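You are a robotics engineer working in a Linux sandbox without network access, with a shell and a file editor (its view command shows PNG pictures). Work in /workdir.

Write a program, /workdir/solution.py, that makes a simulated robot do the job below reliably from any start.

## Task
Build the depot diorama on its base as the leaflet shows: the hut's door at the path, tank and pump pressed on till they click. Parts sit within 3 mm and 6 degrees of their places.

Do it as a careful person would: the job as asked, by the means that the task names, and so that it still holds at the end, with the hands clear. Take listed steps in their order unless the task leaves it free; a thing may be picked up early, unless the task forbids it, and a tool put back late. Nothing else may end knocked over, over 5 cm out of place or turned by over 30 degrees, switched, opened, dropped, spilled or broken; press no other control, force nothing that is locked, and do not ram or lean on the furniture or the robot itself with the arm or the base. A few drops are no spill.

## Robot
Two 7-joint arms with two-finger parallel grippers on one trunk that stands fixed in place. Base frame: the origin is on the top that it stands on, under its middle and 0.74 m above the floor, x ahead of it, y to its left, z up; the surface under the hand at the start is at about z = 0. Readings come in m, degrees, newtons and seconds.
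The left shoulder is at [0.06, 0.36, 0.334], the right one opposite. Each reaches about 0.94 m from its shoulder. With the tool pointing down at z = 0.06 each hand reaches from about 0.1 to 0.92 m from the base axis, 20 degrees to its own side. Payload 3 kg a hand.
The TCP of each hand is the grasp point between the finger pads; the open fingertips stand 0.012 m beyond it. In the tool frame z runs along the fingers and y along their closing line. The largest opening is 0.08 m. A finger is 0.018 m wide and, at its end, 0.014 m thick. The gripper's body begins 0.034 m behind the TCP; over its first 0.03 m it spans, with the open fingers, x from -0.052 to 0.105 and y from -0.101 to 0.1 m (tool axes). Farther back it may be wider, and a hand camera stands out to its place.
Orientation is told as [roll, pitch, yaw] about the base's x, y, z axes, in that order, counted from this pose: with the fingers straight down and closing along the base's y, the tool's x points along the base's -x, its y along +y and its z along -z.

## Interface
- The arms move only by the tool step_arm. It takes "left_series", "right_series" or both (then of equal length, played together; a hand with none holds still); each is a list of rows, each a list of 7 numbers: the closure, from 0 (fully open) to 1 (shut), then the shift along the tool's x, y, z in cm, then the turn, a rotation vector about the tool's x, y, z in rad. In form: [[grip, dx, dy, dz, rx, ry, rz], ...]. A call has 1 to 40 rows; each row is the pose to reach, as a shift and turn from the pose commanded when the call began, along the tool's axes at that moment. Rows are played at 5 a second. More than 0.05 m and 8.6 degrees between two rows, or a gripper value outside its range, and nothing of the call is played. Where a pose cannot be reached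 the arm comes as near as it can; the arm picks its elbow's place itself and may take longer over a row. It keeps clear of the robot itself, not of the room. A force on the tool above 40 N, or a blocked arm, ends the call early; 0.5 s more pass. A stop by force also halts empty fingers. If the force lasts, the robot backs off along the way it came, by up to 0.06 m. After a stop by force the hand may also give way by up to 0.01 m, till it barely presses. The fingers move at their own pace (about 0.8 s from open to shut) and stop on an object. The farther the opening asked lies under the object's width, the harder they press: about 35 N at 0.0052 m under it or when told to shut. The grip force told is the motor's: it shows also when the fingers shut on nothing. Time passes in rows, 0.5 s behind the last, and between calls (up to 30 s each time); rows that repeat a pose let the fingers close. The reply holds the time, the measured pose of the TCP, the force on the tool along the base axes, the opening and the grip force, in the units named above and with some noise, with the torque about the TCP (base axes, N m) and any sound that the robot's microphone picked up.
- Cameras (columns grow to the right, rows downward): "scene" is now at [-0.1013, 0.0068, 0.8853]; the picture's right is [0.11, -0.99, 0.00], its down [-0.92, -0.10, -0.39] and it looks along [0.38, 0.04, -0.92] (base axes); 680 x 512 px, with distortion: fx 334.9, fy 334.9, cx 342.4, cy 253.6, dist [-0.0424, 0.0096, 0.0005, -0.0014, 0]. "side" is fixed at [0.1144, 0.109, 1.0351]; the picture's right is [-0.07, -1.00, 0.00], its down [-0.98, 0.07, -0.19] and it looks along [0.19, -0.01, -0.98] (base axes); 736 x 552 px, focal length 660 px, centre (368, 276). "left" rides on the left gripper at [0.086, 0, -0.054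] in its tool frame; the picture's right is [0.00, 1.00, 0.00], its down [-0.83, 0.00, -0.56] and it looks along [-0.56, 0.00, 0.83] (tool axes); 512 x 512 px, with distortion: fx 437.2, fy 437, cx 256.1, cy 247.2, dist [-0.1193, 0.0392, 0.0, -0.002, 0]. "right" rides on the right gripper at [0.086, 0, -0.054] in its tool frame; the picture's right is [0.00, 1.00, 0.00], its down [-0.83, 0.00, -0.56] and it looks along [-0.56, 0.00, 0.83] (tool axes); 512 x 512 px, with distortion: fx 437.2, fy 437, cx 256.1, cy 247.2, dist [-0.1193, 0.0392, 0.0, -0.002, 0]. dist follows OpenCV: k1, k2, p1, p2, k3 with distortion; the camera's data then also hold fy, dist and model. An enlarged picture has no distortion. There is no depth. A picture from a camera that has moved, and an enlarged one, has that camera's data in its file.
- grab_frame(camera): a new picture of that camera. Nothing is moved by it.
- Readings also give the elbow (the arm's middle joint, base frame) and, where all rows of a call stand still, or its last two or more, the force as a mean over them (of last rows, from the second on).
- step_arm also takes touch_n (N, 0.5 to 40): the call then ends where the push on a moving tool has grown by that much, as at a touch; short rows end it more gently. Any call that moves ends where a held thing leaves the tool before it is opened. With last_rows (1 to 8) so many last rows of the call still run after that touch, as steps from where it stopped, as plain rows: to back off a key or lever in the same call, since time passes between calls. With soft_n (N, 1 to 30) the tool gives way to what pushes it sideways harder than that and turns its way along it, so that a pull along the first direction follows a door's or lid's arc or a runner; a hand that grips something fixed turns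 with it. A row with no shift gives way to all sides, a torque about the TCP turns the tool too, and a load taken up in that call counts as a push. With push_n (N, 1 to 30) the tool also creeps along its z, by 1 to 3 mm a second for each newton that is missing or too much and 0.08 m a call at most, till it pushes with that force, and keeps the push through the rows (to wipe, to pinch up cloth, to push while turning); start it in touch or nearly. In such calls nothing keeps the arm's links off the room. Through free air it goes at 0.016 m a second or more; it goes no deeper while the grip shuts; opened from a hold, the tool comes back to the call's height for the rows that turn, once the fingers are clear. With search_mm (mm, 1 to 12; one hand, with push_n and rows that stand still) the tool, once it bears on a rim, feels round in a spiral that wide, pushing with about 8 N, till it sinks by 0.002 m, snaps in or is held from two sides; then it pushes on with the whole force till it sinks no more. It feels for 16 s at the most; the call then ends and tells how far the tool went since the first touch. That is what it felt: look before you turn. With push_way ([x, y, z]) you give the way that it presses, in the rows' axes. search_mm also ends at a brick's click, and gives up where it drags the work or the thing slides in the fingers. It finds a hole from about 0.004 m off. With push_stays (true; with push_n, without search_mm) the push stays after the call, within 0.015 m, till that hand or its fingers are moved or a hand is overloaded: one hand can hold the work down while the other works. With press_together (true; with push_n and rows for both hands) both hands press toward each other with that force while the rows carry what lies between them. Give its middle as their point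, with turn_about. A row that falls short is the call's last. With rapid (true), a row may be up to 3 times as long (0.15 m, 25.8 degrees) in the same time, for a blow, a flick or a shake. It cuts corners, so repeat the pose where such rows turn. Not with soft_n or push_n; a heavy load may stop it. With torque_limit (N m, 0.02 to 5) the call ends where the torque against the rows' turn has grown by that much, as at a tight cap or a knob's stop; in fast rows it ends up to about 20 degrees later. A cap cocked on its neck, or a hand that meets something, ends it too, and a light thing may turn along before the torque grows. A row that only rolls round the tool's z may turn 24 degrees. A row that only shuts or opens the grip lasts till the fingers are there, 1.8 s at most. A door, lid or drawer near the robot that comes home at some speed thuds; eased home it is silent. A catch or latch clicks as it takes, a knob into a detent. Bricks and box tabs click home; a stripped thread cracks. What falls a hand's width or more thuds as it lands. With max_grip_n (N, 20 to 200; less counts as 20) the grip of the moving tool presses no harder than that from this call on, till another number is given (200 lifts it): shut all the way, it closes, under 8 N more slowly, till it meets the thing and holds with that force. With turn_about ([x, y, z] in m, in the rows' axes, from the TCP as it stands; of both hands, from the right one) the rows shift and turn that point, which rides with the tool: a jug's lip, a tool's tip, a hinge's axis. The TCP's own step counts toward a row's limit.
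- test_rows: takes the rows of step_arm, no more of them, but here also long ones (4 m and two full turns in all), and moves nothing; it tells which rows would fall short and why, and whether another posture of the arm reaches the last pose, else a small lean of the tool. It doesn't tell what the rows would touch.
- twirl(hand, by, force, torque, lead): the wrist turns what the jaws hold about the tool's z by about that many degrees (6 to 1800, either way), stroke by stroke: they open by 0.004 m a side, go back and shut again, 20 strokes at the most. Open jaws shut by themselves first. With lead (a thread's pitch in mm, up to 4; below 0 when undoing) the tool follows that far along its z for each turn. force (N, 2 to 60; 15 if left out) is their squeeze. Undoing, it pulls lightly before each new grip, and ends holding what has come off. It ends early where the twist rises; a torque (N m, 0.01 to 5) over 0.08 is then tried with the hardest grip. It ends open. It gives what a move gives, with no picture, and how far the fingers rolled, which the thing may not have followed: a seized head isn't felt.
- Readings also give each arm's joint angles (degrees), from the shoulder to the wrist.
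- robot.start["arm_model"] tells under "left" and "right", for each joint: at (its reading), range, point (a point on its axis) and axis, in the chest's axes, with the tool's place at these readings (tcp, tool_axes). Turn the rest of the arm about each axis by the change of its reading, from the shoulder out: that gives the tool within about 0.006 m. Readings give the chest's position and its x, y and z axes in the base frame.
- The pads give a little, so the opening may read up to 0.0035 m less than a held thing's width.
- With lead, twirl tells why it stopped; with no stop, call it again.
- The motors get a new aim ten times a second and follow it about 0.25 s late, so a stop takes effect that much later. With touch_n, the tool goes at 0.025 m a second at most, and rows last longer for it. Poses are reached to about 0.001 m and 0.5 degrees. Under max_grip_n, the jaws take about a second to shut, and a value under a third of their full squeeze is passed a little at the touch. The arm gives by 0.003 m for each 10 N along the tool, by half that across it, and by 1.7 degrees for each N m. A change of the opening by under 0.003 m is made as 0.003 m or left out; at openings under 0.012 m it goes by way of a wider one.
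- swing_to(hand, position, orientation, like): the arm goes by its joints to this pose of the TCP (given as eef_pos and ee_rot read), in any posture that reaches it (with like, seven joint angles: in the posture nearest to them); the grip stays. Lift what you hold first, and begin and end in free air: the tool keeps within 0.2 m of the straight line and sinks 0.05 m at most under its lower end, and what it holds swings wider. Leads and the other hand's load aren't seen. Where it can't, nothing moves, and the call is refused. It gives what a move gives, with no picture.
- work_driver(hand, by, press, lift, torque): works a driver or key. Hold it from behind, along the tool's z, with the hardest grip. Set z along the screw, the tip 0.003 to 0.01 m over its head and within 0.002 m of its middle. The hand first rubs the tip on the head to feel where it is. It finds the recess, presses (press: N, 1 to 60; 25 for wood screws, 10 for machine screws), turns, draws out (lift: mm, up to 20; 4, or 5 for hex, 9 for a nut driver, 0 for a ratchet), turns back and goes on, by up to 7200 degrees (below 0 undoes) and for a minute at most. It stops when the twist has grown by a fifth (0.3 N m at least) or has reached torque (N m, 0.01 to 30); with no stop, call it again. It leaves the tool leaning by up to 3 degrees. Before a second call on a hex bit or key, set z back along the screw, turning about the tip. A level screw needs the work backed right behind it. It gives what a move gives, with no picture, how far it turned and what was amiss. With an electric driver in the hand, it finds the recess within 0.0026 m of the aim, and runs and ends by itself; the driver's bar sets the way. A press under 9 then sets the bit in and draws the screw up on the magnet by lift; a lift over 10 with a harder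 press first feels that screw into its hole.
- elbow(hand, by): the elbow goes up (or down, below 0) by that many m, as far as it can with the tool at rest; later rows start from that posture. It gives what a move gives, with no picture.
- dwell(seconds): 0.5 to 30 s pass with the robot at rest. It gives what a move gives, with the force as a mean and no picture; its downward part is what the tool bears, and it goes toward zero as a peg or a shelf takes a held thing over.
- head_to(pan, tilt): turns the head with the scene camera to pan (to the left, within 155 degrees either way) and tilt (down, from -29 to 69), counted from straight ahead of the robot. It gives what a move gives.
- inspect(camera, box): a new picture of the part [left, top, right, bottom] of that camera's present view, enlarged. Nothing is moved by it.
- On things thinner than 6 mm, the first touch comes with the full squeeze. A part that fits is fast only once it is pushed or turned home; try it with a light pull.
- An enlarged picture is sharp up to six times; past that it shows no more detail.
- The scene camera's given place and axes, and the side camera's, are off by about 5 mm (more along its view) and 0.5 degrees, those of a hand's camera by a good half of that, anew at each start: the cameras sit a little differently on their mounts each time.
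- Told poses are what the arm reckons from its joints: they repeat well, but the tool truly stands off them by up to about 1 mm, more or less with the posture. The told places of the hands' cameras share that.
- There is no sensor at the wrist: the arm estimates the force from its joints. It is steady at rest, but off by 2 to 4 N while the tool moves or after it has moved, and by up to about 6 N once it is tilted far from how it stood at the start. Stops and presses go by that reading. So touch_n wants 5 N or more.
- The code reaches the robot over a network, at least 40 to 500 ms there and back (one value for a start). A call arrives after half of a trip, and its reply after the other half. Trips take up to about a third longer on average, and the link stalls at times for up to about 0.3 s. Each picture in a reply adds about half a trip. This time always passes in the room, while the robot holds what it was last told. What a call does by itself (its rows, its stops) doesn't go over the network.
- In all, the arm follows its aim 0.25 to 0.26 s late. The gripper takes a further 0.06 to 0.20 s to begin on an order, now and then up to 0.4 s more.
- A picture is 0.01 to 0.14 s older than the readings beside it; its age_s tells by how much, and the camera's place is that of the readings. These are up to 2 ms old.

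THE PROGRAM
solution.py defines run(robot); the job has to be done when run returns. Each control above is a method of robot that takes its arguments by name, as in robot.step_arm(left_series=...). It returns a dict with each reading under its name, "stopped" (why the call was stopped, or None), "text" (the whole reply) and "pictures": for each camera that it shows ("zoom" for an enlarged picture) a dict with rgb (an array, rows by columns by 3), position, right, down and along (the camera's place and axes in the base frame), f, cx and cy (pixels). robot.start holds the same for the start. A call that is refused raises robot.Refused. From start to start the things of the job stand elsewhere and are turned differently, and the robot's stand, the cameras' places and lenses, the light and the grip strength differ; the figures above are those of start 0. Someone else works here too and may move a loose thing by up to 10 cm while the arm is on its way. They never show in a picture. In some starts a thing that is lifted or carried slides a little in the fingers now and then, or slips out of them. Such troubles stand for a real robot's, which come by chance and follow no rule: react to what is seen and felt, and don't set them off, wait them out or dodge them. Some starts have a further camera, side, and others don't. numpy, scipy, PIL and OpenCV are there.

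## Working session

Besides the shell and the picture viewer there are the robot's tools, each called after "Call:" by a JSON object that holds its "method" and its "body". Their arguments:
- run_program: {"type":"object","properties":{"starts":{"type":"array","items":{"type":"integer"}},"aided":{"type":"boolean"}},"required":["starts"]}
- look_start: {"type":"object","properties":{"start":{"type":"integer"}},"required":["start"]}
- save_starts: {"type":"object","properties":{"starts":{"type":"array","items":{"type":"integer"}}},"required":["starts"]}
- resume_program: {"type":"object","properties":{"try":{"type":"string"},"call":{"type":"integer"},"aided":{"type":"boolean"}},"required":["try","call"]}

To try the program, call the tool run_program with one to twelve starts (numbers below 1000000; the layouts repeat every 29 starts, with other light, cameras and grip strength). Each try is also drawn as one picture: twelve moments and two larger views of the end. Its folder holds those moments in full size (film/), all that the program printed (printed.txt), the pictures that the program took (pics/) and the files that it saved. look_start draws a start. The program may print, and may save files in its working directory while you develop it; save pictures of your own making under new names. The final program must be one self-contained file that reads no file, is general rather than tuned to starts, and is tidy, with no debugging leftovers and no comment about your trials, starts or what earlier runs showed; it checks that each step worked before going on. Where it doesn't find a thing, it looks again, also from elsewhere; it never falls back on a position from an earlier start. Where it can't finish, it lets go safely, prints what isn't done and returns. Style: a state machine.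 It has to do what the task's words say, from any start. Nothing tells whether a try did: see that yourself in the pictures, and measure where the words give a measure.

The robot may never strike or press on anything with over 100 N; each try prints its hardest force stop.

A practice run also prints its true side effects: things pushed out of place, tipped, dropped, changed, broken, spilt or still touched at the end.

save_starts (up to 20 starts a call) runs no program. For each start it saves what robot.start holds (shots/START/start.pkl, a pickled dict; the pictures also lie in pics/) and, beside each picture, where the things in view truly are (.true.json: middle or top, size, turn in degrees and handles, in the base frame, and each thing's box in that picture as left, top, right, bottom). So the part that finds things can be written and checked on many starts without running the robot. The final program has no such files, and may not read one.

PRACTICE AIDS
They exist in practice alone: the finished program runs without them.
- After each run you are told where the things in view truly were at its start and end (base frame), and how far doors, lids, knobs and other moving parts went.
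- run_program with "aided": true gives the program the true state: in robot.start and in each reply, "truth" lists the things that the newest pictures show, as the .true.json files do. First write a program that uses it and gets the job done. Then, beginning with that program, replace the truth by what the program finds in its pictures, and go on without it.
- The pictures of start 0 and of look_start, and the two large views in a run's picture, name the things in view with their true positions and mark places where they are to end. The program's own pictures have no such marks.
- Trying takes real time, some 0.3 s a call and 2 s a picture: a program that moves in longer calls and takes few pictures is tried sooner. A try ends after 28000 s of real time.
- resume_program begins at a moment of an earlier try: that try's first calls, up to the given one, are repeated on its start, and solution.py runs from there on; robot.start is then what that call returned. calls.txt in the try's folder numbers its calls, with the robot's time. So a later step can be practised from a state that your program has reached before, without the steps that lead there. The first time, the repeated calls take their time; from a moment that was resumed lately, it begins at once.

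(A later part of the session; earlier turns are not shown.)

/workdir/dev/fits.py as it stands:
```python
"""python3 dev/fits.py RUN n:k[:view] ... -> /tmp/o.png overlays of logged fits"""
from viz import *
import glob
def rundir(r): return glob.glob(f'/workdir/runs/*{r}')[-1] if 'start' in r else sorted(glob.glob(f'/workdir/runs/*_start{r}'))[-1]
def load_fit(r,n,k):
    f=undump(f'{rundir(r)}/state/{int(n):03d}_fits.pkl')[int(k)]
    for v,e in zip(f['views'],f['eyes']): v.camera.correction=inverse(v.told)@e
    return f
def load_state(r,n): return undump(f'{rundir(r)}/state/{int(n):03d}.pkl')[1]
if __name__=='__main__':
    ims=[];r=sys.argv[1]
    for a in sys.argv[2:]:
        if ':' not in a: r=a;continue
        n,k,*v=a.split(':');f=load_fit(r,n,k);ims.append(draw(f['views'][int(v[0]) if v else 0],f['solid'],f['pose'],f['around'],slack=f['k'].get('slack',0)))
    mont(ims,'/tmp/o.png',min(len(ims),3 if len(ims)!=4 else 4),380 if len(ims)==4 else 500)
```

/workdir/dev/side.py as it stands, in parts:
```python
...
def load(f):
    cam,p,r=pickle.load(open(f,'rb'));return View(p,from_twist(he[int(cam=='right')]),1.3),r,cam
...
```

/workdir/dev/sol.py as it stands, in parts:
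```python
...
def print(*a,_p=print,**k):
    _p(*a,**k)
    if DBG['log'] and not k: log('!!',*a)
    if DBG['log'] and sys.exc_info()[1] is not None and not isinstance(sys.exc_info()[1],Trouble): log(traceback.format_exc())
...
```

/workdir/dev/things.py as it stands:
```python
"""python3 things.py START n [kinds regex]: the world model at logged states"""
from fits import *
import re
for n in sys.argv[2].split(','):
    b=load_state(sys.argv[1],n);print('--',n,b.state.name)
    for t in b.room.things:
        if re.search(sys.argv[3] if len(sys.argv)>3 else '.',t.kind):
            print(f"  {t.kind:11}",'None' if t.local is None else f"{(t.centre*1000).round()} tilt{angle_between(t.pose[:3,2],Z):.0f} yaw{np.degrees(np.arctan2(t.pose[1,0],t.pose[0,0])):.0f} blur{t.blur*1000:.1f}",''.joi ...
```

```bash
cd /workdir; cat src/k_crew.py
```

```text
# ------------------------------------------------- going about and looking

# How a part may have slid between the pads, in the tool's frame.
SLIDES = [shift(x=x * MM, z=z * MM) @ turn(Y, angle)
          for x, z, angle in ((0, 0, 0), (0, 6, 0), (-6, 0, 0), (6, 0, 0), (0, 2, -8), (0, 2, 8))]
SWIVELS = [shift(x=x * MM, z=z * MM) @ turn(Y, angle) for angle in sorted(range(-84, 85, 12), key=abs)
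           for x, z in ((0, 0), (0, 12), (-9, 5), (9, 5))]


def held_leeway(tool, centre, shifts, turns):
    """The information matrix of a held part known to so many mm and degrees along the tool's axes."""
    back = tool[:3, :3].T
    slopes = np.block([[back, back @ np.cross(centre - tool[:3, 3], np.eye(3)).T], [np.zeros((3, 3)), back]])
    return slopes.T @ np.diag(1 / np.r_[np.multiply(shifts, MM), np.radians(turns)] ** 2) @ slopes


def padded(points, margin):
    """The corners of small cubes round points."""
    return (points[:, None] + block(*[(-margin, margin)] * 3)).reshape(-1, 3)


def cheapest(choices, count):
    return sorted(choices, key=lambda choice: choice[0])[:count]


class NoWay(Trouble):
    """An arm finds no clear way to a posture."""


class Crew:
    """The arms and cameras at work in the room."""

    def __init__(self, rig, room):
        self.rig, self.room = rig, room
        self.loads = dict.fromkeys(HANDS, ())
        self.uncalibrated = set(HANDS)

    def skin(self, hand):
        """Points on a hand and on what it holds, in the tool's frame."""
        held = [apply(self.loads[hand][1], self.loads[hand][0].skin)] if self.loads[hand] else []
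        return np.vstack([hand_skin(self.rig.opening(hand), self.rig.opening(hand)), *held])

    def space(self, hand):
        rival = other(hand)
        obstacles = Obstacles(self.room, more=[apply(self.rig.tool(rival), self.skin(rival))])
        return Space(self.rig, hand, obstacles, self.rig.posture(rival))

    def swing(self, hand, goal):
        """Takes an arm to a posture by a way that is clear. Out of and into tight places it goes slowly."""
        rig, tool = self.rig, self.rig.arms[hand].tool
        if np.abs(rig.posture(hand) - goal).max() < 0.03:
            return
        space, load, start = self.space(hand), load_balls(rig.opening(hand), *self.loads[hand]), rig.posture(hand)
        first, last = (space.roomier(end, load, self.skin(hand)) for end in (start, goal))
        if first is not start:
            self.creep(hand, tool(first))
        self.cruise(hand, last, space, load)
        if last is not goal:
            self.creep(hand, tool(goal))

    def creep(self, hand, goal):
        stopped = self.rig.glide(hand, [goal], pace=0.005, touch_n=12)
        if stopped:
            raise Trouble(stopped)

    def cruise(self, hand, goal, space, load):
        """Swings an arm to a posture; by another way where the arm won't go along."""
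        rig, longest = self.rig, 1.0
        for attempt in range(5):
            route = space.route(rig.posture(hand), goal, load, 0.03 * attempt)
            if route is not None:
                if all(rig.swing(hand, leg) for a, b in zip(route, route[1:]) for leg in space.legs(a, b, longest)):
                    return
                longest *= 0.7
        if np.any(np.greater(gap(rig.tool(hand), space.arm.tool(goal)), (0.015, 3))):
            raise NoWay(f'there is no clear way for the {hand} arm', gravity=2)

    def parked(self, hand):
        return np.abs(self.rig.posture(hand) - PARK[hand]).max() < 0.3

    def park(self, hand):
        """Takes an arm out of the way; where the other one bars that, it goes first."""
        if not self.parked(hand):
            try:
                self.swing(hand, PARK[hand])
            except NoWay:
                if self.loads[other(hand)]:
                    raise
                self.swing(other(hand), PARK[other(hand)])
                self.swing(hand, PARK[hand])

    def travel(self, hand, goal):
        """Takes an arm to a posture; the other one first gets out of the way, unless it holds something."""
        if not self.loads[other(hand)]:
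            self.park(other(hand))
        self.swing(hand, goal)

    def ease(self, hand, goal, away, within=0.35 * MM):
        """Brings the tool exactly to a pose. Its joints stick in tiny moves, so it backs away for each correction."""
        for _ in range(3):
            stopped = self.rig.glide(hand, [shift(*away * 4 * MM) @ goal] * 2 + [goal], pace=0.012, touch_n=9)
            if stopped:
                raise Trouble(f'the {hand} hand was stopped on its way')
            miss = offset_from(goal, self.rig.tool(hand), np.zeros(3))
            if np.linalg.norm(np.cross(miss[:3], away)) < within and np.linalg.norm(miss[3:]) < within / 0.06:
                return
        if np.any(np.greater(gap(self.rig.tool(hand), goal), (2.5 * MM, 2))):
            raise Trouble(f'the {hand} hand falls short')

    def holds(self, hand):
        return self.rig.opening(hand) > 1.5 * MM

    def let_go(self, hand, opening):
        self.rig.set_jaws(hand, min(self.rig.opening(hand) + 4 * MM, opening), opening)
        self.loads[hand] = ()
        self.rig.glide(hand, [self.rig.tool(hand) @ shift(z=-BACK_OFF)], pace=0.008)

    def set_down(self, hand):
        """Lowers what a hand holds till it touches, and lets go of it there."""
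        if self.loads[hand]:
            tool = self.rig.tool(hand)
            self.rig.glide(hand, [shift(z=-tool[2, 3]) @ tool], pace=0.004, touch_n=6)
            self.let_go(hand, self.rig.opening(hand) + 0.012)

    def calibrate(self, hand, view):
        """Finds how a hand's camera sits, from the empty fingers in its view."""
        (fingers, tool), palm = self.rig.hand_bodies(hand)
        view = copy.copy(view)
        view.screens = []
        fit = fit_pose(fingers, tool, [view], [palm], 7 * MM, leeway(3, 3, 0.3, 0.3))
        if fit.quality > 0.45:
            view.camera.learn(view, fingers, fit, tool, leeway(0.3, 0.3, 2, 2))
            self.uncalibrated.remove(hand)

    def scan(self, name, points=None):
        """Takes a picture and brings the room up to date by it."""
        view = self.rig.view(name, points)
        gain = colour_gain(view, self.room.bodies())
        if gain is not None:
            view.camera.gain = gain
            view.balance(gain)
        if name in self.uncalibrated and not self.loads[name]:
            self.calibrate(name, view)
        self.room.review(view)
        self.room.search(view, self.room.missing())
        return view

    def stations(self, hand, point, stances, fault):
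        """(cost, hand, posture) of places from which a hand's camera sees a point.

        stances lists (distance, tilt of the tool, cost); fault tells the cost of an eye's place.
        """
        rival, found = other(hand), []
        space = self.space(hand) if self.loads[rival] else Space(self.rig, hand, Obstacles(self.room), PARK[rival])
        load, now = load_balls(self.rig.opening(hand), *self.loads[hand]), self.rig.posture(hand)
        for (distance, tilt, cost), yaw in itertools.product(stances, range(0, 360, 30)):
            tool = turn(Z, yaw) @ frame(DOWN) @ turn(Y, tilt)
            camera = tool @ self.rig.mount[hand]
            place = shift(*point - apply(camera, distance * Z))
            postures, costs = space.postures(place @ tool, load)
            behind_mast = place[0, 3] < 0.06 and abs(place[1, 3]) < abs(space.arm.shoulder[1])
            if len(postures) and not behind_mast:
                costs += 0.35 * np.linalg.norm((postures - now) * JOINT_EFFORT, axis=1) + (not self.parked(rival))
                found.append((costs.min() + cost + fault((place @ camera)[:3, 3]), hand, postures[costs.argmin()]))
        return found

    def look(self, point, distance, fault=lambda eye: 0):
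        """Brings the handiest camera near a point and scans what it shows; fault tells the cost of an eye's place."""
        stances = [(distance + farther, tilt, 12 * farther + abs(tilt - 10) / 60)
                   for farther in (0, 0.08, 0.2) for tilt in (-15, 0, 17, 34)]
        choices = [choice for hand in HANDS if not self.loads[other(hand)]
                   for choice in self.stations(hand, point, stances, fault)]
        for _, hand, posture in cheapest(choices, 11)[::5]:
            with contextlib.suppress(NoWay):
                self.travel(hand, posture)
                return self.scan(hand)
        raise Trouble('no camera gets near', gravity=2)

    def look_at(self, thing, distance):
        """Looks from where a thing shows well."""
        def fault(eye):
            return 9 - 6 * (shown_share(*body, eye, around) + min(broadside(*body, eye), 0.5))

        body, around = (thing.solid, thing.pose), self.room.bodies(thing) + [(MAST, np.eye(4))]
        return self.look(thing.centre, distance, fault)

    def look_round(self, part, place):
        """Looks for a part at a place from three sides, for it may lean on something there."""
        def fault(eye):
            hidden = trace(around, eye, unit(points - eye))[1] < np.linalg.norm(points - eye, axis=1)
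            return 8 * hidden.mean() + sum(max(50 - angle_between(eye - place, v.eye - place), 0) / 8 for v in views)

        views, points, around = [], place + lathe([(0.015, 0), (0.015, 0.015)], sides=8), self.room.bodies()
        while len(views) < 3 and not part.seen:
            views.append(self.look(place, 0.22 + part.solid.radius, fault))
        if not part.seen:
            self.room.puzzle_out(part, views, place)

    def side_views(self, holder, part):
        """Another camera's view of a held part, lined up by the fingers that hold it, if such a view can be had."""
        def fault(eye):
            shown = shown_share(part.solid, part.pose, eye, around + [fingers]), shown_share(*fingers, eye, around)
            across = abs(unit(eye - part.centre) @ tool[:3, 1])
            return 12 - 6 * sum(shown) + 10 * max(0.65 - across, 0) if min(shown) > 0.1 else np.inf

        rig, hand, tool = self.rig, other(holder), self.rig.tool(holder)
        fingers, palm = rig.hand_bodies(holder)
        arm = Balls(rig.balls(holder)[~HAND_BALLS], BALL_SIZE[~HAND_BALLS] + 0.008)
        around = self.room.bodies(part) + [palm, (arm, np.eye(4)), (MAST, np.eye(4))]
        stances = [(distance, tilt, 2 * distance) for distance in (0.36, 0.5, 0.65, 0.8) for tilt in (-15, -26, -36)]
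        choices = self.stations(hand, (part.centre + tool[:3, 3]) / 2, stances, fault)
        points = np.vstack([apply(part.pose, part.solid.outer), apply(tool, [-0.02 * Z])])
        for cost, camera, posture in cheapest(choices, 2) + [(fault(rig.frames['scene'].eye), 'scene', PARK[hand])]:
            if cost == np.inf:
                continue
            try:
                self.swing(hand, posture)
            except Trouble:
                continue
            view = rig.view(camera, padded(points, 0.015), closely=True)
            fit = fit_pose(*fingers, [view], self.room.bodies() + [palm], 0.012, leeway(4, 4, 0.2, 0.2), slack=0.3 * MM)
            if fit.quality > 0.35:
                view.told = tool @ inverse(fit.pose) @ view.told
                view.screens += [fingers, palm]
                return [view]
        return []

    def overview(self):
        """Scans the table from above, with the arms out of the way; yields each view."""
        for hand in sorted(HANDS, key=lambda h: -self.rig.tool(h)[2, 3]):
            self.park(hand)
        yield self.scan('scene')
        head = self.rig.frames['scene']
        middle = (self.room.base.centre if self.room.base.local is not None else head.on_level(head.size / 2, 0))[1]
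        for x, y in itertools.product((0.18, 0.5), (middle - 0.28, middle + 0.17)):
            yield self.scan('scene', slab(x, y, 0.4, 0.5, 0, 0))
        for hand in HANDS:
            yield self.scan(hand)

    def comb(self, thing):
        """Looks over the table from near by, outward from where a thing is likeliest; yields each spot when done."""
        room, studied = self.room, []
        board = room.named('hut board' if thing.kind in WALLS + ('roof',) else 'yard board')
        likeliest = next((t.centre for t in (thing, board, room.base) if t.local is not None), TABLE_MIDDLE)[:2]
        spots = likeliest + lattice((-0.6, -1.2), (0.61, 1.21), 0.2).reshape(-1, 2)
        spots = spots[(np.abs(spots[:, 0] - 0.32) < 0.38) & (room.beyond(thing, spots) < 0.05)]
        fallen = thing.kind not in FIXTURES and thing.haunt is not None
        for spot in sorted(spots, key=lambda s: np.linalg.norm(s - likeliest)):
            with contextlib.suppress(Trouble):
                view = self.look(np.r_[spot, 0.02], 0.36)
                for place in room.traces(thing, view) if fallen else ():
                    fresh = all(np.linalg.norm(place - earlier) > 0.04 for earlier in studied)
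                    if fresh and not thing.seen and np.linalg.norm(place[:2] - likeliest) < 0.3:
                        studied.append(place)
                        self.look_round(thing, place)
            yield spot

    def sharpen(self, thing):
        """Makes sure that a thing has been seen from near by."""
        while not thing.found:
            self.find(thing.host if thing.seen else thing)
        if thing.blur > SHARP:
            sighted = thing.local
            self.look_at(thing, 0.23 + 0.85 * thing.solid.radius)
            if thing.local is sighted and thing.seen and not thing.known:
                self.room.refute(thing)
            if not thing.found:
                raise Trouble(f'the {thing.kind} is not where it was seen', gravity=0.5)

    def find(self, thing):
        """Searches till a thing is found: where it is likeliest, from above, then all over the table."""
        near = self.comb(thing)
        views = itertools.chain(itertools.islice(near, 1), self.overview(), near)
        while not thing.seen:
            if next(views, None) is None:
                raise Trouble(f'the {thing.kind} is nowhere to be seen', gravity=8)
```

```bash
cd /workdir; sed -n 1,75p runs/030_start62/log.txt | cut -c1-170; sed -n 500,548p runs/030_start62/log.txt | cut -c1-170; cd dev; python3 things.py 030_start62 2,51,53,54 roof
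```

```text
[1] SURVEY  call=0 t=0 cpu=1
  1 swing_to  l [546.  179.9 344.2] F[ 0.  -1.9 -1. ] o80.0 dq0  
  2 swing_to  l [480.4 357.6 442.9] F[-0.8 -2.   0.5] o80.0 dq0  
  3 swing_to  l [331.7 459.2 547.4] F[ 0.8 -1.8  0.6] o80.0 dq1  
  4 swing_to  r [ 331.4 -459.5  547.2] F[ 1.7  0.  -0.5] o80.0 dq1  
  5 grab_frame {'camera': 'scene'}  
    fit#0 fitted base q=0.72 n=417 d=[ 3.11  1.71 -3.82] [ 0.01 -0.16  1.97]
    fit#1 fitted base q=0.04 n=411 d=[-3.84 -1.97 -1.49] [ 0.06 -0.06 -1.08]
    fit#2 fitted base q=0.07 n=386 d=[ 0.88 -3.93 -0.89] [ 0.06  0.09 -1.08]
    fit#3 fitted base q=0.04 n=396 d=[-2.53 -3.04 -1.31] [-0.06 -0.09  0.33]
    fit#4 fitted base q=0.04 n=395 d=[-5.25 -3.53 -1.66] [0.04 0.1  0.95]
    fit#5 fitted base q=0.11 n=431 d=[ 3.62 -0.05  0.86] [-0.08  0.11 -0.53]
    fit#6 fitted base q=0.06 n=414 d=[ 3.9  -4.44  0.08] [ 0.04  0.18 -2.69]
    fit#7 fitted base q=0.72 n=414 d=[ 6.58 -1.83 -3.7 ] [-0.04 -0.14  5.24]
    fit#8 fitted yard board q=0.72 n=424 d=[-0.49  0.6  -0.33] [ 0.19 -0.01 -0.54]
    fit#9 fitted yard board q=0.73 n=425 d=[-0.46  0.83  0.01] [0.12 0.09 2.69]
    fit#10 fitted yard board q=0.38 n=376 d=[2.67 0.74 1.4 ] [ 0.2  -0.1  -0.79]
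    fit#11 fitted yard board q=0.37 n=390 d=[-2.69 -2.74  1.05] [ 0.11 -0.02 -3.98]
    fit#12 fitted yard board q=0.17 n=410 d=[-3.89 -1.19  0.36] [ 0.33 -0.32 -1.19]
    fit#13 fitted yard board q=0.17 n=364 d=[ 0.09  0.55 -0.83] [-0.1  -0.12 -2.07]
    fit#14 fitted hut board q=0.73 n=462 d=[2.46 0.92 0.99] [ 0.07 -0.09 -0.73]
    fit#15 fitted hut board q=0.73 n=464 d=[-1.06  0.9   1.14] [ 0.1  -0.08 -3.98]
    fit#16 fitted hut board q=0.09 n=417 d=[-1.04 -4.75 -1.27] [-0.01 -0.06  2.85]
    fit#17 fitted hut board q=0.17 n=409 d=[ 0.69 -9.94 -1.82] [0.07 0.08 2.45]
    fit#18 fitted hut board q=0.06 n=165 d=[ -7.76 -11.72  -2.93] [-0.17 -0.26 -0.1 ]
    fit#19 fitted hut board q=0.18 n=125 d=[ 6.69 -1.53 -0.19] [ 0.07 -0.49 -6.46]
    fit#20 fitted hut board q=0.06 n=375 d=[-4.56  2.53 -0.09] [ 0.02 -0.04 -1.32]
    fit#21 fitted hut board q=0.06 n=423 d=[-4.69  1.56 -1.08] [-0.02  0.05 -0.58]
    fit#22 fitted roof q=0.43 n=128 d=[2.1  7.94 3.81] [-0.26  0.1   0.04]
    fit#23 fitted roof q=0.22 n=84 d=[-21.67  -6.06  16.44] [-2.63 -1.01 -2.17]
    fit#24 fitted roof q=0.42 n=127 d=[-0.75  9.35  3.68] [-0.4   0.23  4.59]
    fit#25 fitted roof q=0.20 n=69 d=[-19.85  -6.35  18.29] [ 3.68  1.87 -0.7 ]
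    fit#26 fitted roof q=0.32 n=145 d=[ 4.65 -5.23  2.08] [ 0.6  -0.43 -3.75]
    fit#27 fitted roof q=0.67 n=88 d=[-1.38 -4.83 -5.25] [-0.14 -0.52  2.21]
    fit#28 fitted roof q=0.30 n=71 d=[-15.66  -7.51  18.9 ] [0.92 3.2  2.74]
    fit#29 fitted roof q=0.61 n=83 d=[-0.11 11.76 -5.61] [-0.16 -0.49 10.74]
    fit#30 fitted roof q=0.19 n=70 d=[-18.27  -1.31  17.35] [-0.33 -2.09  9.74]
    fit#31 fitted tree q=0.93 n=29 d=[ 0.92 -1.49  0.75] [-0.08 -0.12  0.22]
    fit#32 fitted trestle q=0.77 n=84 d=[-2.33  1.91 -2.12] [ 0.09  0.06 -0.75]
    fit#33 fitted trestle q=0.77 n=80 d=[-3.1   2.38 -3.06] [ 0.08  0.21 -5.35]
    fit#34 fitted trestle q=0.49 n=105 d=[ 2.91 -5.11  4.04] [-0.18 -0.2   9.71]
    fit#35 fitted trestle q=0.63 n=60 d=[-6.87  9.83  3.25] [-6.64  6.91  6.93]
  6 inspect {'camera': 'scene', 'box': [304, 223, 567, 421]}  {'2.53 times; it has an f, cx and cy of its own': ''}
    fit#36 fitted base q=0.76 n=227 d=[ 0.97 -0.15 -2.91] [-0.02  0.08  0.2 ]
    fit#37 fitted yard board q=0.93 n=516 d=[ 1.88 -0.83  1.21] [-0.2  -0.13  0.13]
    fit#38 fitted tank q=0.68 n=126 d=[ 0.86 -2.3   0.28] [0.51 0.27 2.02]
    fit#39 fitted tank q=0.40 n=171 d=[-1.71  0.94  0.06] [ 0.25 -0.46  0.36]
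    fit#40 fitted tank q=0.39 n=170 d=[-2.27  0.98  0.25] [ 0.12 -0.1  -0.44]
    fit#41 fitted pump q=0.93 n=72 d=[ 0.6   0.14 -0.7 ] [-0.27 -0.16 -2.79]
    fit#42 fitted pump q=0.34 n=89 d=[0.45 0.13 0.09] [2.08 1.51 0.8 ]
    fit#43 fitted pipe q=0.98 n=39 d=[0.09 0.2  0.2 ] [-0.15  0.08 -0.13]
    fit#44 fitted pipe q=0.72 n=45 d=[-1.36 -0.9   2.94] [ 1.71 -0.84 -0.26]
  7 inspect {'camera': 'scene', 'box': [103, 239, 376, 445]}  {'2.44 times; it has an f, cx and cy of its own': ''}
    fit#45 fitted base q=0.81 n=342 d=[ 1.08 -0.32 -2.2 ] [-0.17 -0.25 -0.1 ]
    fit#46 fitted hut board q=0.93 n=317 d=[ 2.    3.19 -1.49] [-0.21 -0.4  -0.2 ]
    fit#47 fitted leaflet q=0.06 n=225 d=[ 4.13 -5.01  1.09] [-0.1   0.03 -0.56]
    fit#48 fitted leaflet q=0.04 n=190 d=[ 3.76 -3.27  0.84] [-0.06  0.14 -0.73]
    fit#49 fitted leaflet q=0.02 n=198 d=[ 0.35 -1.23 -0.01] [-0.05 -0.01  0.26]
    fit#50 fitted leaflet q=0.05 n=169 d=[ 0.09 -0.86  0.02] [ 0.07  0.07 -0.56]
    fit#51 fitted leaflet q=0.13 n=128 d=[ 3.84  5.39 -7.1 ] [ 0.25  0.21 -1.06]
    fit#52 fitted leaflet q=0.11 n=160 d=[-2.22  4.51 -7.05] [ 0.1   0.37 -0.86]
  8 inspect {'camera': 'scene', 'box': [297, 128, 522, 297]}  {'2.98 times; it has an f, cx and cy of its own': ''}
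    fit#53 fitted base q=0.84 n=272 d=[ 0.67  0.09 -1.34] [-0.01 -0.11  0.05]
    fit#54 fitted yard board q=0.92 n=577 d=[-1.29  0.14  0.73] [-0.05  0.1  -0.1 ]
    fit#55 fitted leaflet q=0.80 n=283 d=[-4.3  -1.51  3.97] [-0.06  1.08 -0.52]
    fit#56 fitted leaflet q=0.80 n=293 d=[-11.01   5.83   3.54] [-0.21  1.1   2.55]
  9 inspect {'camera': 'scene', 'box': [131, 143, 354, 311]}  {'3.01 times; it has an f, cx and cy of its own': ''}
    fit#57 fitted base q=0.86 n=348 d=[ 0.63  0.06 -1.28] [ 0.03 -0.07  0.01]
    fit#58 fitted hut board q=0.95 n=417 d=[ 0.39  0.46 -0.65] [-0.06 -0.21  0.06]
    fit#59 fitted leaflet q=0.62 n=266 d=[ 0.4  -0.42 -1.63] [0.22 0.9  0.51]
  10 grab_frame {'camera': 'left'}  
    fit#60 calibrate fingers q=0.67 n=260 d=[ 2.73 -0.81  3.13] [ 0.19  0.14 -0.29]
    fit#61 fitted base q=0.83 n=209 d=[ 6.1  -3.48 -0.87] [-0.03 -0.06 -0.62]
    fit#62 fitted hut board q=0.69 n=428 d=[ 9.57 -2.29  0.47] [ 0.01 -0.   -0.51]
    fit#63 fitted window wall q=0.75 n=119 d=[-0.63 -0.51 -0.09] [ 0.03 -0.67 -0.28]
    fit#0 follow base q=0.77 n=304 d=[0.21 0.06 0.28] [ 0.05 -0.05  0.04]
    fit#1 seated door wall q=0.88 n=231 d=[0.21 0.13 0.16] [-0.16  0.02  0.01]
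    fit#2 seated door wall q=0.88 n=232 d=[0.19 0.08 0.17] [-0.19  0.07  0.01]
    on seat [-0.05  0.19  0.16]mm [   0.26   -0.03 -179.99]deg [0.2 0.2 0.2] True
[50] CHOOSE door wall call=139 t=226 cpu=39
[51] LOCATE  call=139 t=226 cpu=39
  140 swing_to  r [367.07  94.71 177.56] F[ 1.5 -0.8  1.6] o18.1 dq0  
  141 swing_to  r [497.87 -59.89 210.86] F[-1.4 -0.4  0.7] o18.1 dq5  
  142 grab_frame {'camera': 'right'}  
    fit#0 fitted leaflet q=0.71 n=262 d=[ 2.09 -5.37  1.94] [-0.12  0.11 -0.08]
    fit#1 fitted pole q=0.84 n=150 d=[-1.07  1.08 -0.05] [ 0.19  0.22 -3.47]
    fit#2 fitted pole q=0.61 n=193 d=[-7.55 -1.32  0.83] [  1.22  -2.76 -39.41]
    fit#3 fitted pole q=0.84 n=148 d=[6.27 1.04 0.27] [ 0.31  6.25 -3.48]
!! Could not see the part and the base from near by: the roof is not where it was seen.
[52] RECOVER roof call=142 t=232 cpu=40
[53] LOCATE roof call=142 t=232 cpu=40
  143 swing_to  r [319.15 207.7  262.97] F[ 0.7 -2.9  1.2] o18.1 dq1  
  144 grab_frame {'camera': 'right'}  
    fit#0 fitted hut board q=0.80 n=893 d=[ 0.72 -0.7  -0.57] [-0.05 -0.04  0.1 ]
    fit#1 fitted roof q=0.13 n=268 d=[ 0.17 -3.2  -0.37] [ 0.12 -0.49  4.9 ]
    fit#2 fitted roof q=0.02 n=137 d=[-0.38  0.44  0.06] [0.   0.1  1.79]
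    fit#3 fitted roof q=0.31 n=278 d=[ 2.18 -2.29 -0.01] [ 0.09  0.15 -3.95]
    fit#4 fitted roof q=0.02 n=214 d=[  8.99 -21.91  18.44] [-0.13  0.62 -3.53]
    fit#5 fitted roof q=0.25 n=250 d=[-3.27 -3.82  0.01] [-0.03 -0.09  6.09]
    fit#6 fitted roof q=0.15 n=183 d=[ 10.93 -27.27  17.79] [-2.93 -1.84  3.49]
    fit#7 fitted roof q=0.05 n=301 d=[ 1.74  2.05 -0.01] [-0.06  0.2   1.89]
    fit#8 fitted roof q=0.03 n=177 d=[1.46 1.55 0.3 ] [ 0.02 -0.13  1.55]
  145 swing_to  r [465.9   27.86 340.97] F[-0.1  0.3  0.7] o18.1 dq6  
  146 swing_to  r [ 507.21 -176.18  416.92] F[-1.7  0.5 -0.4] o18.1 dq0  
  147 swing_to  r [ 451.01 -352.39  486.67] F[1.  0.  0.2] o18.1 dq1  
  148 swing_to  r [ 331.1  -458.53  548.01] F[1.5 0.1 0.1] o18.1 dq1  
  149 grab_frame {'camera': 'scene'}  
    fit#9 fitted base q=0.64 n=387 d=[-5.53  6.1  -1.01] [ 0.03 -0.34  0.21]
    fit#10 fitted yard board q=0.85 n=288 d=[-5.28  5.83  0.96] [ 0.04 -0.22  0.75]
    fit#11 fitted hut board q=0.81 n=322 d=[-8.73  4.42  3.09] [ 0.4  -0.1   0.23]
    fit#12 fitted leaflet q=0.86 n=370 d=[-1.88  5.12 -0.04] [ 0.41  1.18 -0.25]
  150 inspect {'camera': 'scene', 'box': [307, 223, 568, 420]}  {'2.55 times; it has an f, cx and cy of its own': ''}
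    fit#13 fitted base q=0.77 n=236 d=[-6.08  5.52 -1.12] [ 0.03 -0.27  0.27]
    fit#14 fitted yard board q=0.90 n=535 d=[-6.02  5.68  2.07] [-0.2  -0.11  0.79]
    fit#15 fitted roof q=0.98 n=57 d=[-0.47 -1.43  2.65] [ 0.19 -0.5   2.38]
  151 swing_to  r [ 402.34 -306.92  466.68] F[-2.6 -1.2 -0.8] o18.1 dq0  
  152 swing_to  r [ 378.71 -137.51  382.06] F[ 1.7 -1.5  0. ] o18.1 dq0  
  153 swing_to  r [268.7   -4.89 298.84] F[ 0.7 -0.9 -0.4] o18.1 dq1  
  154 swing_to  r [109.4   53.25 224.63] F[-0.7 -1.4  1.7] o18.1 dq3  
  155 grab_frame {'camera': 'right'}  
    fit#16 fitted base q=0.74 n=161 d=[-0.59  0.72 -1.25] [ 0.03 -0.03 -0.09]
    fit#17 fitted roof q=0.94 n=262 d=[ 6.05 -3.94  0.51] [ 0.11  0.04 -0.21]
[54] PLAN roof call=155 t=252 cpu=47
    move seat right cost 0.9 lean 0/0 w22.0 open34 grip [ 0.  0. 48.] rpy[180.   0.  90.]
-- 2 ARRANGE
  roof        [565. -98.  24.] tilt126 yaw87 blur15.6 s  
-- 51 LOCATE
  roof        [565. -98.  24.] tilt126 yaw87 blur15.6 s  
-- 53 LOCATE
  roof        None   <
-- 54 PLAN
  roof        [134.  59.  25.] tilt0 yaw97 blur2.7 sk  <
```

```bash
cd /workdir; cat src/e_rig.py; cat dev/fits.py dev/pm.py
```

```text
# ------------------------------------------------------------ the controls

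FULL_OPENING = 0.08
GIVE = 0.3 * MM  # of the arm, for each newton along the tool


class Trouble(Exception):
    """A step did not go as it should. The graver that is, the less often it is tried again."""

    def __init__(self, what, gravity=1):
        super().__init__(what)
        self.gravity = gravity


class Rig:
    """The robot's controls in terms of poses, with its latest readings."""

    def __init__(self, robot):
        self.robot, self.readings = robot, dict(robot.start, pictures=None)
        self.arms = {hand: Arm(hand, robot.start) for hand in HANDS}
        self.closure = {hand: max(0.0, 1 - self.opening(hand) / FULL_OPENING) for hand in HANDS}
        self.cameras = {name: Camera(name) for name in HANDS + ('scene',)}
        self.frames = {name: View(robot.start['pictures'][name], camera) for name, camera in self.cameras.items()}
        self.trim, self.clicks = dict.fromkeys(HANDS, np.eye(4)), 0
        self.mount = {hand: inverse(self.tool(hand)) @ self.frames[hand].told for hand in HANDS}

    def call(self, control, **arguments):
        try:
            reply = getattr(self.robot, control)(**arguments)
        except self.robot.Refused as refusal:
            raise Trouble(f'{control} was refused: {refusal}') from None
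        self.readings.update(reply, pictures=None)
        self.clicks += any(sound in str(reply.get('heard')) for sound in ('click', 'snap'))
        return reply

    def tool(self, hand):
        """The tool's pose by the arm's readings, trimmed to agree with its camera's last picture."""
        rot = Rotation.from_euler('xyz', self.readings[hand + '_ee_rot'], degrees=True).as_matrix()
        return frame(rot @ DOWN, self.readings[hand + '_eef_pos']) @ self.trim[hand]

    def posture(self, hand):
        return self.arms[hand].posture(self.readings[hand + '_joint angles'])

    def opening(self, hand):
        return self.readings[hand + '_opening']

    def force(self, hand):
        return np.array(self.readings[hand + '_force'])

    def glide(self, hand, poses, pace=0.02, **options):
        """Moves the tool in straight lines through poses, by pace (m) a row. Tells why it stopped, if it did."""
        back = inverse(self.tool(hand))
        rows, last = [], np.zeros(6)
        for pose in poses:
            goal = to_twist(back @ pose)
            way, angle = np.linalg.norm((goal - last).reshape(2, 3), axis=1)
            count = int(max(way / pace, angle / min(0.13, 8 * pace))) + 1
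            rows += list(np.linspace(last, goal, count + 1)[1:])
            last = goal
        done = np.eye(4)
        for first in range(0, len(rows), 40):
            steps = [to_twist(inverse(done) @ from_twist(row)) for row in rows[first:first + 40]]
            series = [[self.closure[hand], *(100 * s[:3]).tolist(), *s[3:].tolist()] for s in steps]
            stopped = self.call('step_arm', **{hand + '_series': series}, **options)['stopped']
            if stopped:
                return stopped
            done = done @ from_twist(steps[-1])
        return None

    def set_jaws(self, hand, *openings, **options):
        """Takes the fingers through these openings with the tool at rest."""
        closures = [float(np.clip(1 - opening / FULL_OPENING, 0, 1)) for opening in openings]
        self.closure[hand] = closures[-1]
        self.call('step_arm', **{hand + '_series': [[c] + [0.0] * 6 for c in closures + closures[-1:]]}, **options)

    def push(self, hand, way, force, seconds=1.0, **options):
        """Lets the tool creep along a way till it pushes with a force, then takes the push off again."""
        rows = [[self.closure[hand]] + [0.0] * 6] * int(5 * seconds)
        self.call('step_arm', **{hand + '_series': rows}, push_n=force,
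                  push_way=(way @ self.tool(hand)[:3, :3]).tolist(), **options)
        excess = -self.force(hand) @ way - 3
        if excess > 2:
            self.glide(hand, [shift(*-way * GIVE * excess) @ self.tool(hand)], pace=0.005)

    def swing(self, hand, posture):
        """Swings an arm toward a posture, and tells whether it is there now."""
        arm = self.arms[hand]
        tool = arm.tool(posture)
        angles = Rotation.from_matrix(tool[:3, :3] @ DOWN).as_euler('xyz', degrees=True)
        try:
            reply = self.call('swing_to', hand=hand, position=tool[:3, 3].tolist(), orientation=angles.tolist(),
                              like=arm.reading(posture).tolist())
        except Trouble:
            return False
        if reply['stopped']:
            raise Trouble(reply['stopped'])
        return gap(self.tool(hand), tool)[0] < 0.015 and np.abs(self.posture(hand) - posture).max() < 0.3

    def balls(self, hand):
        arm = self.arms[hand]
        return arm.balls(arm.frames(self.posture(hand)))[0]

    def hand_bodies(self, hand):
        return [(make_fingers(self.opening(hand) / MM), self.tool(hand)), (PALM, self.tool(hand))]

    def zoom_box(self, name, points):
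        """The part of a camera's view that shows points, or None if that is nearly all of it."""
        whole = self.frames[name]
        if name in HANDS:
            whole.told = self.tool(name) @ self.mount[name]
        pixels = np.clip(whole.project(points), 0, whole.size)
        share = np.clip((np.ptp(pixels, axis=0) / whole.size).max() + 0.04, 0.17, 1)
        half = share * whole.size / 2
        middle = np.clip((pixels.min(0) + pixels.max(0)) / 2, half, whole.size - half)
        return np.r_[middle - half, middle + half].round().astype(int).tolist() if share < 0.85 else None

    def view(self, name, points=None, closely=False):
        """A new picture; with points, enlarged on them. It hides what is near the other hand, unless closely."""
        box = None if points is None else self.zoom_box(name, points)
        if box:
            view = View(self.call('inspect', camera=name, box=box)['pictures']['zoom'], self.cameras[name])
        else:
            view = View(self.call('grab_frame', camera=name)['pictures'][name], self.cameras[name])
            self.frames[name].told = view.told
        if name in HANDS:
            self.trim[name] = self.trim[name] @ inverse(self.tool(name)) @ view.told @ inverse(self.mount[name])
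            view.screens = self.hand_bodies(name)
        for hand in HANDS:
            shown = BALL_LINK < 5 if hand == name else ~(HAND_BALLS & closely)
            view.screens.append((Balls(self.balls(hand)[shown], BALL_SIZE[shown] + 0.008), np.eye(4)))
        view.screens.append((MAST, np.eye(4)))
        return view
"""python3 dev/fits.py RUN n:k[:view] ... -> /tmp/o.png overlays of logged fits"""
from viz import *
import glob
def rundir(r): return glob.glob(f'/workdir/runs/*{r}')[-1] if 'start' in r else sorted(glob.glob(f'/workdir/runs/*_start{r}'))[-1]
def load_fit(r,n,k):
    f=undump(f'{rundir(r)}/state/{int(n):03d}_fits.pkl')[int(k)]
    for v,e in zip(f['views'],f['eyes']): v.camera.correction=inverse(v.told)@e
    return f
def load_state(r,n): return undump(f'{rundir(r)}/state/{int(n):03d}.pkl')[1]
if __name__=='__main__':
    ims=[];r=sys.argv[1]
    for a in sys.argv[2:]:
        if ':' not in a: r=a;continue
        n,k,*v=a.split(':');f=load_fit(r,n,k);ims.append(draw(f['views'][int(v[0]) if v else 0],f['solid'],f['pose'],f['around'],slack=f['k'].get('slack',0)))
    mont(ims,'/tmp/o.png',min(len(ims),3 if len(ims)!=4 else 4),380 if len(ims)==4 else 500)
"""python3 dev/pm.py RUNDIR size cols n n n : montage of numbered pictures"""
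import sys,glob,cv2,numpy as np
d,size,cols=sys.argv[1],int(sys.argv[2]),int(sys.argv[3]);ims=[]
for n in sys.argv[4:]:
    f=glob.glob(f'{d}/pics/{int(n):03d}_*.png')[0] if n.isdigit() else f'{d}/{n}';im=cv2.resize(cv2.imread(f),(size,size),interpolation=cv2.INTER_AREA);cv2.putText(im,n,(3,14),0,.5,(0,255,255));ims.append(im)
ims+=[ims[0]*0]*(-len(ims)%cols);cv2.imwrite('/tmp/o.png',np.vstack([np.hstack(ims[i:i+cols]) for i in range(0,len(ims),cols)]))
```

```bash
cd /workdir; python3 - <<'E'
import json,glob,numpy as np
for f in sorted(glob.glob('runs/029_start62/pics/*.json')):
    d=json.load(open(f));p=np.array(d['position']);a=np.array(d['along'])
    t=(0.024-p[2])/a[2] if a[2]<0 else 0
    print(f.split('/')[-1][:-5],(1000*(p+a*t))[:2].round(),round(t*1000),end=' | ')
E
```

```text
000_left [706. 174.] 398 | 000_right [ 596. -318.] 393 | 000_scene [352. -55.] 976 | 000_side [225.  24.] 1110 | 006_scene [352. -55.] 976 | 007_zoom [352. -55.] 976 | 009_zoom [352. -55.] 976 | 010_zoom [352. -55.] 976 | 011_zoom [352. -55.] 976 | 012_left [331. 463.] 614 | 013_right [ 328. -457.] 615 | 018_left [359.  33.] 390 | 022_left [440. 305.] 291 | 028_left [446. 318.] 173 | 035_left [444. 303.] 143 | 041_left [436.  58.] 213 | 043_left [435.  74.] 182 | 044_zoom [435.  74.] 182 | 059_left [434.  72.] 188 | 071_right [290. 340.] 173 | 077_right [285. 322.] 145 | 082_right [368. 145.] 216 | 083_right [368. 145.] 215 | 087_zoom [ 243. -132.] 698 | 091_right [371. 145.] 214 | 095_right [388. 144.] 183 | 096_zoom [388. 144.] 183 | 108_right [383. 144.] 189 | 112_right [396. 326.] 173 | 118_right [398. 307.] 143 | 123_right [367.  45.] 214 | 126_right [384.  44.] 182 | 127_zoom [384.  44.] 182 | 134_right [432.  44.] 213 | 135_right [432.  44.] 213 | 138_zoom [ 241. -227.] 834 |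 144_right [433.  43.] 215 | 146_right [414.  42.] 182 | 147_zoom [414.  42.] 182 | 157_right [418.  43.] 189 | 163_right [343. 332.] 174 | 168_right [340. 316.] 144 | 173_right [367. 130.] 215 | 177_right [367. 111.] 183 | 178_zoom [367. 111.] 183 | 185_right [365.  60.] 215 | 186_right [365.  60.] 216 | 189_zoom [194.  -3.] 589 | 194_right [367.  59.] 216 | 197_right [366.  78.] 184 | 198_zoom [366.  78.] 184 | 209_right [366.  74.] 189 | 213_right [565. -98.] 291 | 216_right [ 573. -101.] 289 | 217_right [ 573. -101.] 289 | 218_right [ 573. -101.] 289 | 220_right [ 573. -101.] 289 | 221_right [ 573. -101.] 289 | 225_right [ 398. -360.] 300 | 234_left [ 369. -359.] 201 | 239_left [ 388. -363.] 175 | 245_left [396. -30.] 201 | 247_left [408. -32.] 172 | 248_zoom [408. -32.] 172 | 261_left [384. -28.] 211 | 265_left [ 409. -214.] 148 | 270_left [ 428. -223.] 119 | 274_left [398. -53.] 228 | 277_left [406. -41.] 197 | 278_zoom [406. -41.] 197 | 286_left [391. -63.] 238 | 288_left [ 575. -100.] 290 | 289_left [ 575. -100.] 290 | 291_left [ 575. -100.] 290 | 296_left [ 270. -266.] 136 | 301_left [ 265. -249.] 108 | 305_left [133. -70.] 468 | 309_right [715. 148.] 611 | 318_right [681. 169.] 542 | 320_right [361.  24.] 177 | 321_right [361.  24.] 177 | 324_zoom [ 217. -185.] 593 | 328_right [361.  24.] 176 | 331_right [333.   9.] 135 | 332_zoom [333.   9.] 135 | 342_right [355.  22.] 189 | 348_right [ 544. -302.] 233 | 354_right [ 557. -317.] 202 | 361_right [391. -73.] 230 | 362_right [392. -73.] 230 | 365_zoom [ 186. -351.] 704 | 369_right [391. -73.] 230 | 371_right [373. -72.] 198 | 372_zoom [373. -72.] 198 | 383_right [397. -72.] 242 | 386_right [ 486. -122.] 266 | 391_right [ 483. -140.] 235 | 396_right [331. 204.] 254 | 397_right [331. 204.] 254 | 401_zoom [143. 466.]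 748 | 406_right [330. 219.] 276 | 408_right [330. 201.] 244 | 409_zoom [330. 201.] 245 | 419_right [331. 223.] 287 | 422_right [ 219. -186.] 280 | 432_left [ 235. -188.] 171 | 437_left [ 235. -168.] 143 | 441_left [277.  36.] 162 | 444_left [277.  51.] 130 | 445_zoom [277.  50.] 131 | 454_left [275.  24.] 171 | 458_left [ 297. -173.] 172 | 463_left [ 297. -160.] 140 | 467_left [273. -47.] 161 | 469_left [275. -25.] 127 | 470_zoom [275. -25.] 127 | 480_left [273. -49.] 175 | 484_left [ 574. -101.] 289 | 485_left [ 574. -101.] 290 | 486_left [ 574. -101.] 290 | 488_left [364.  20.] 462 | 
```

```bash
cd /workdir; rm -f /tmp/o.png; python3 dev/pm.py runs/029_start62 440 3 213 217 289
```

```text
(no output)
```

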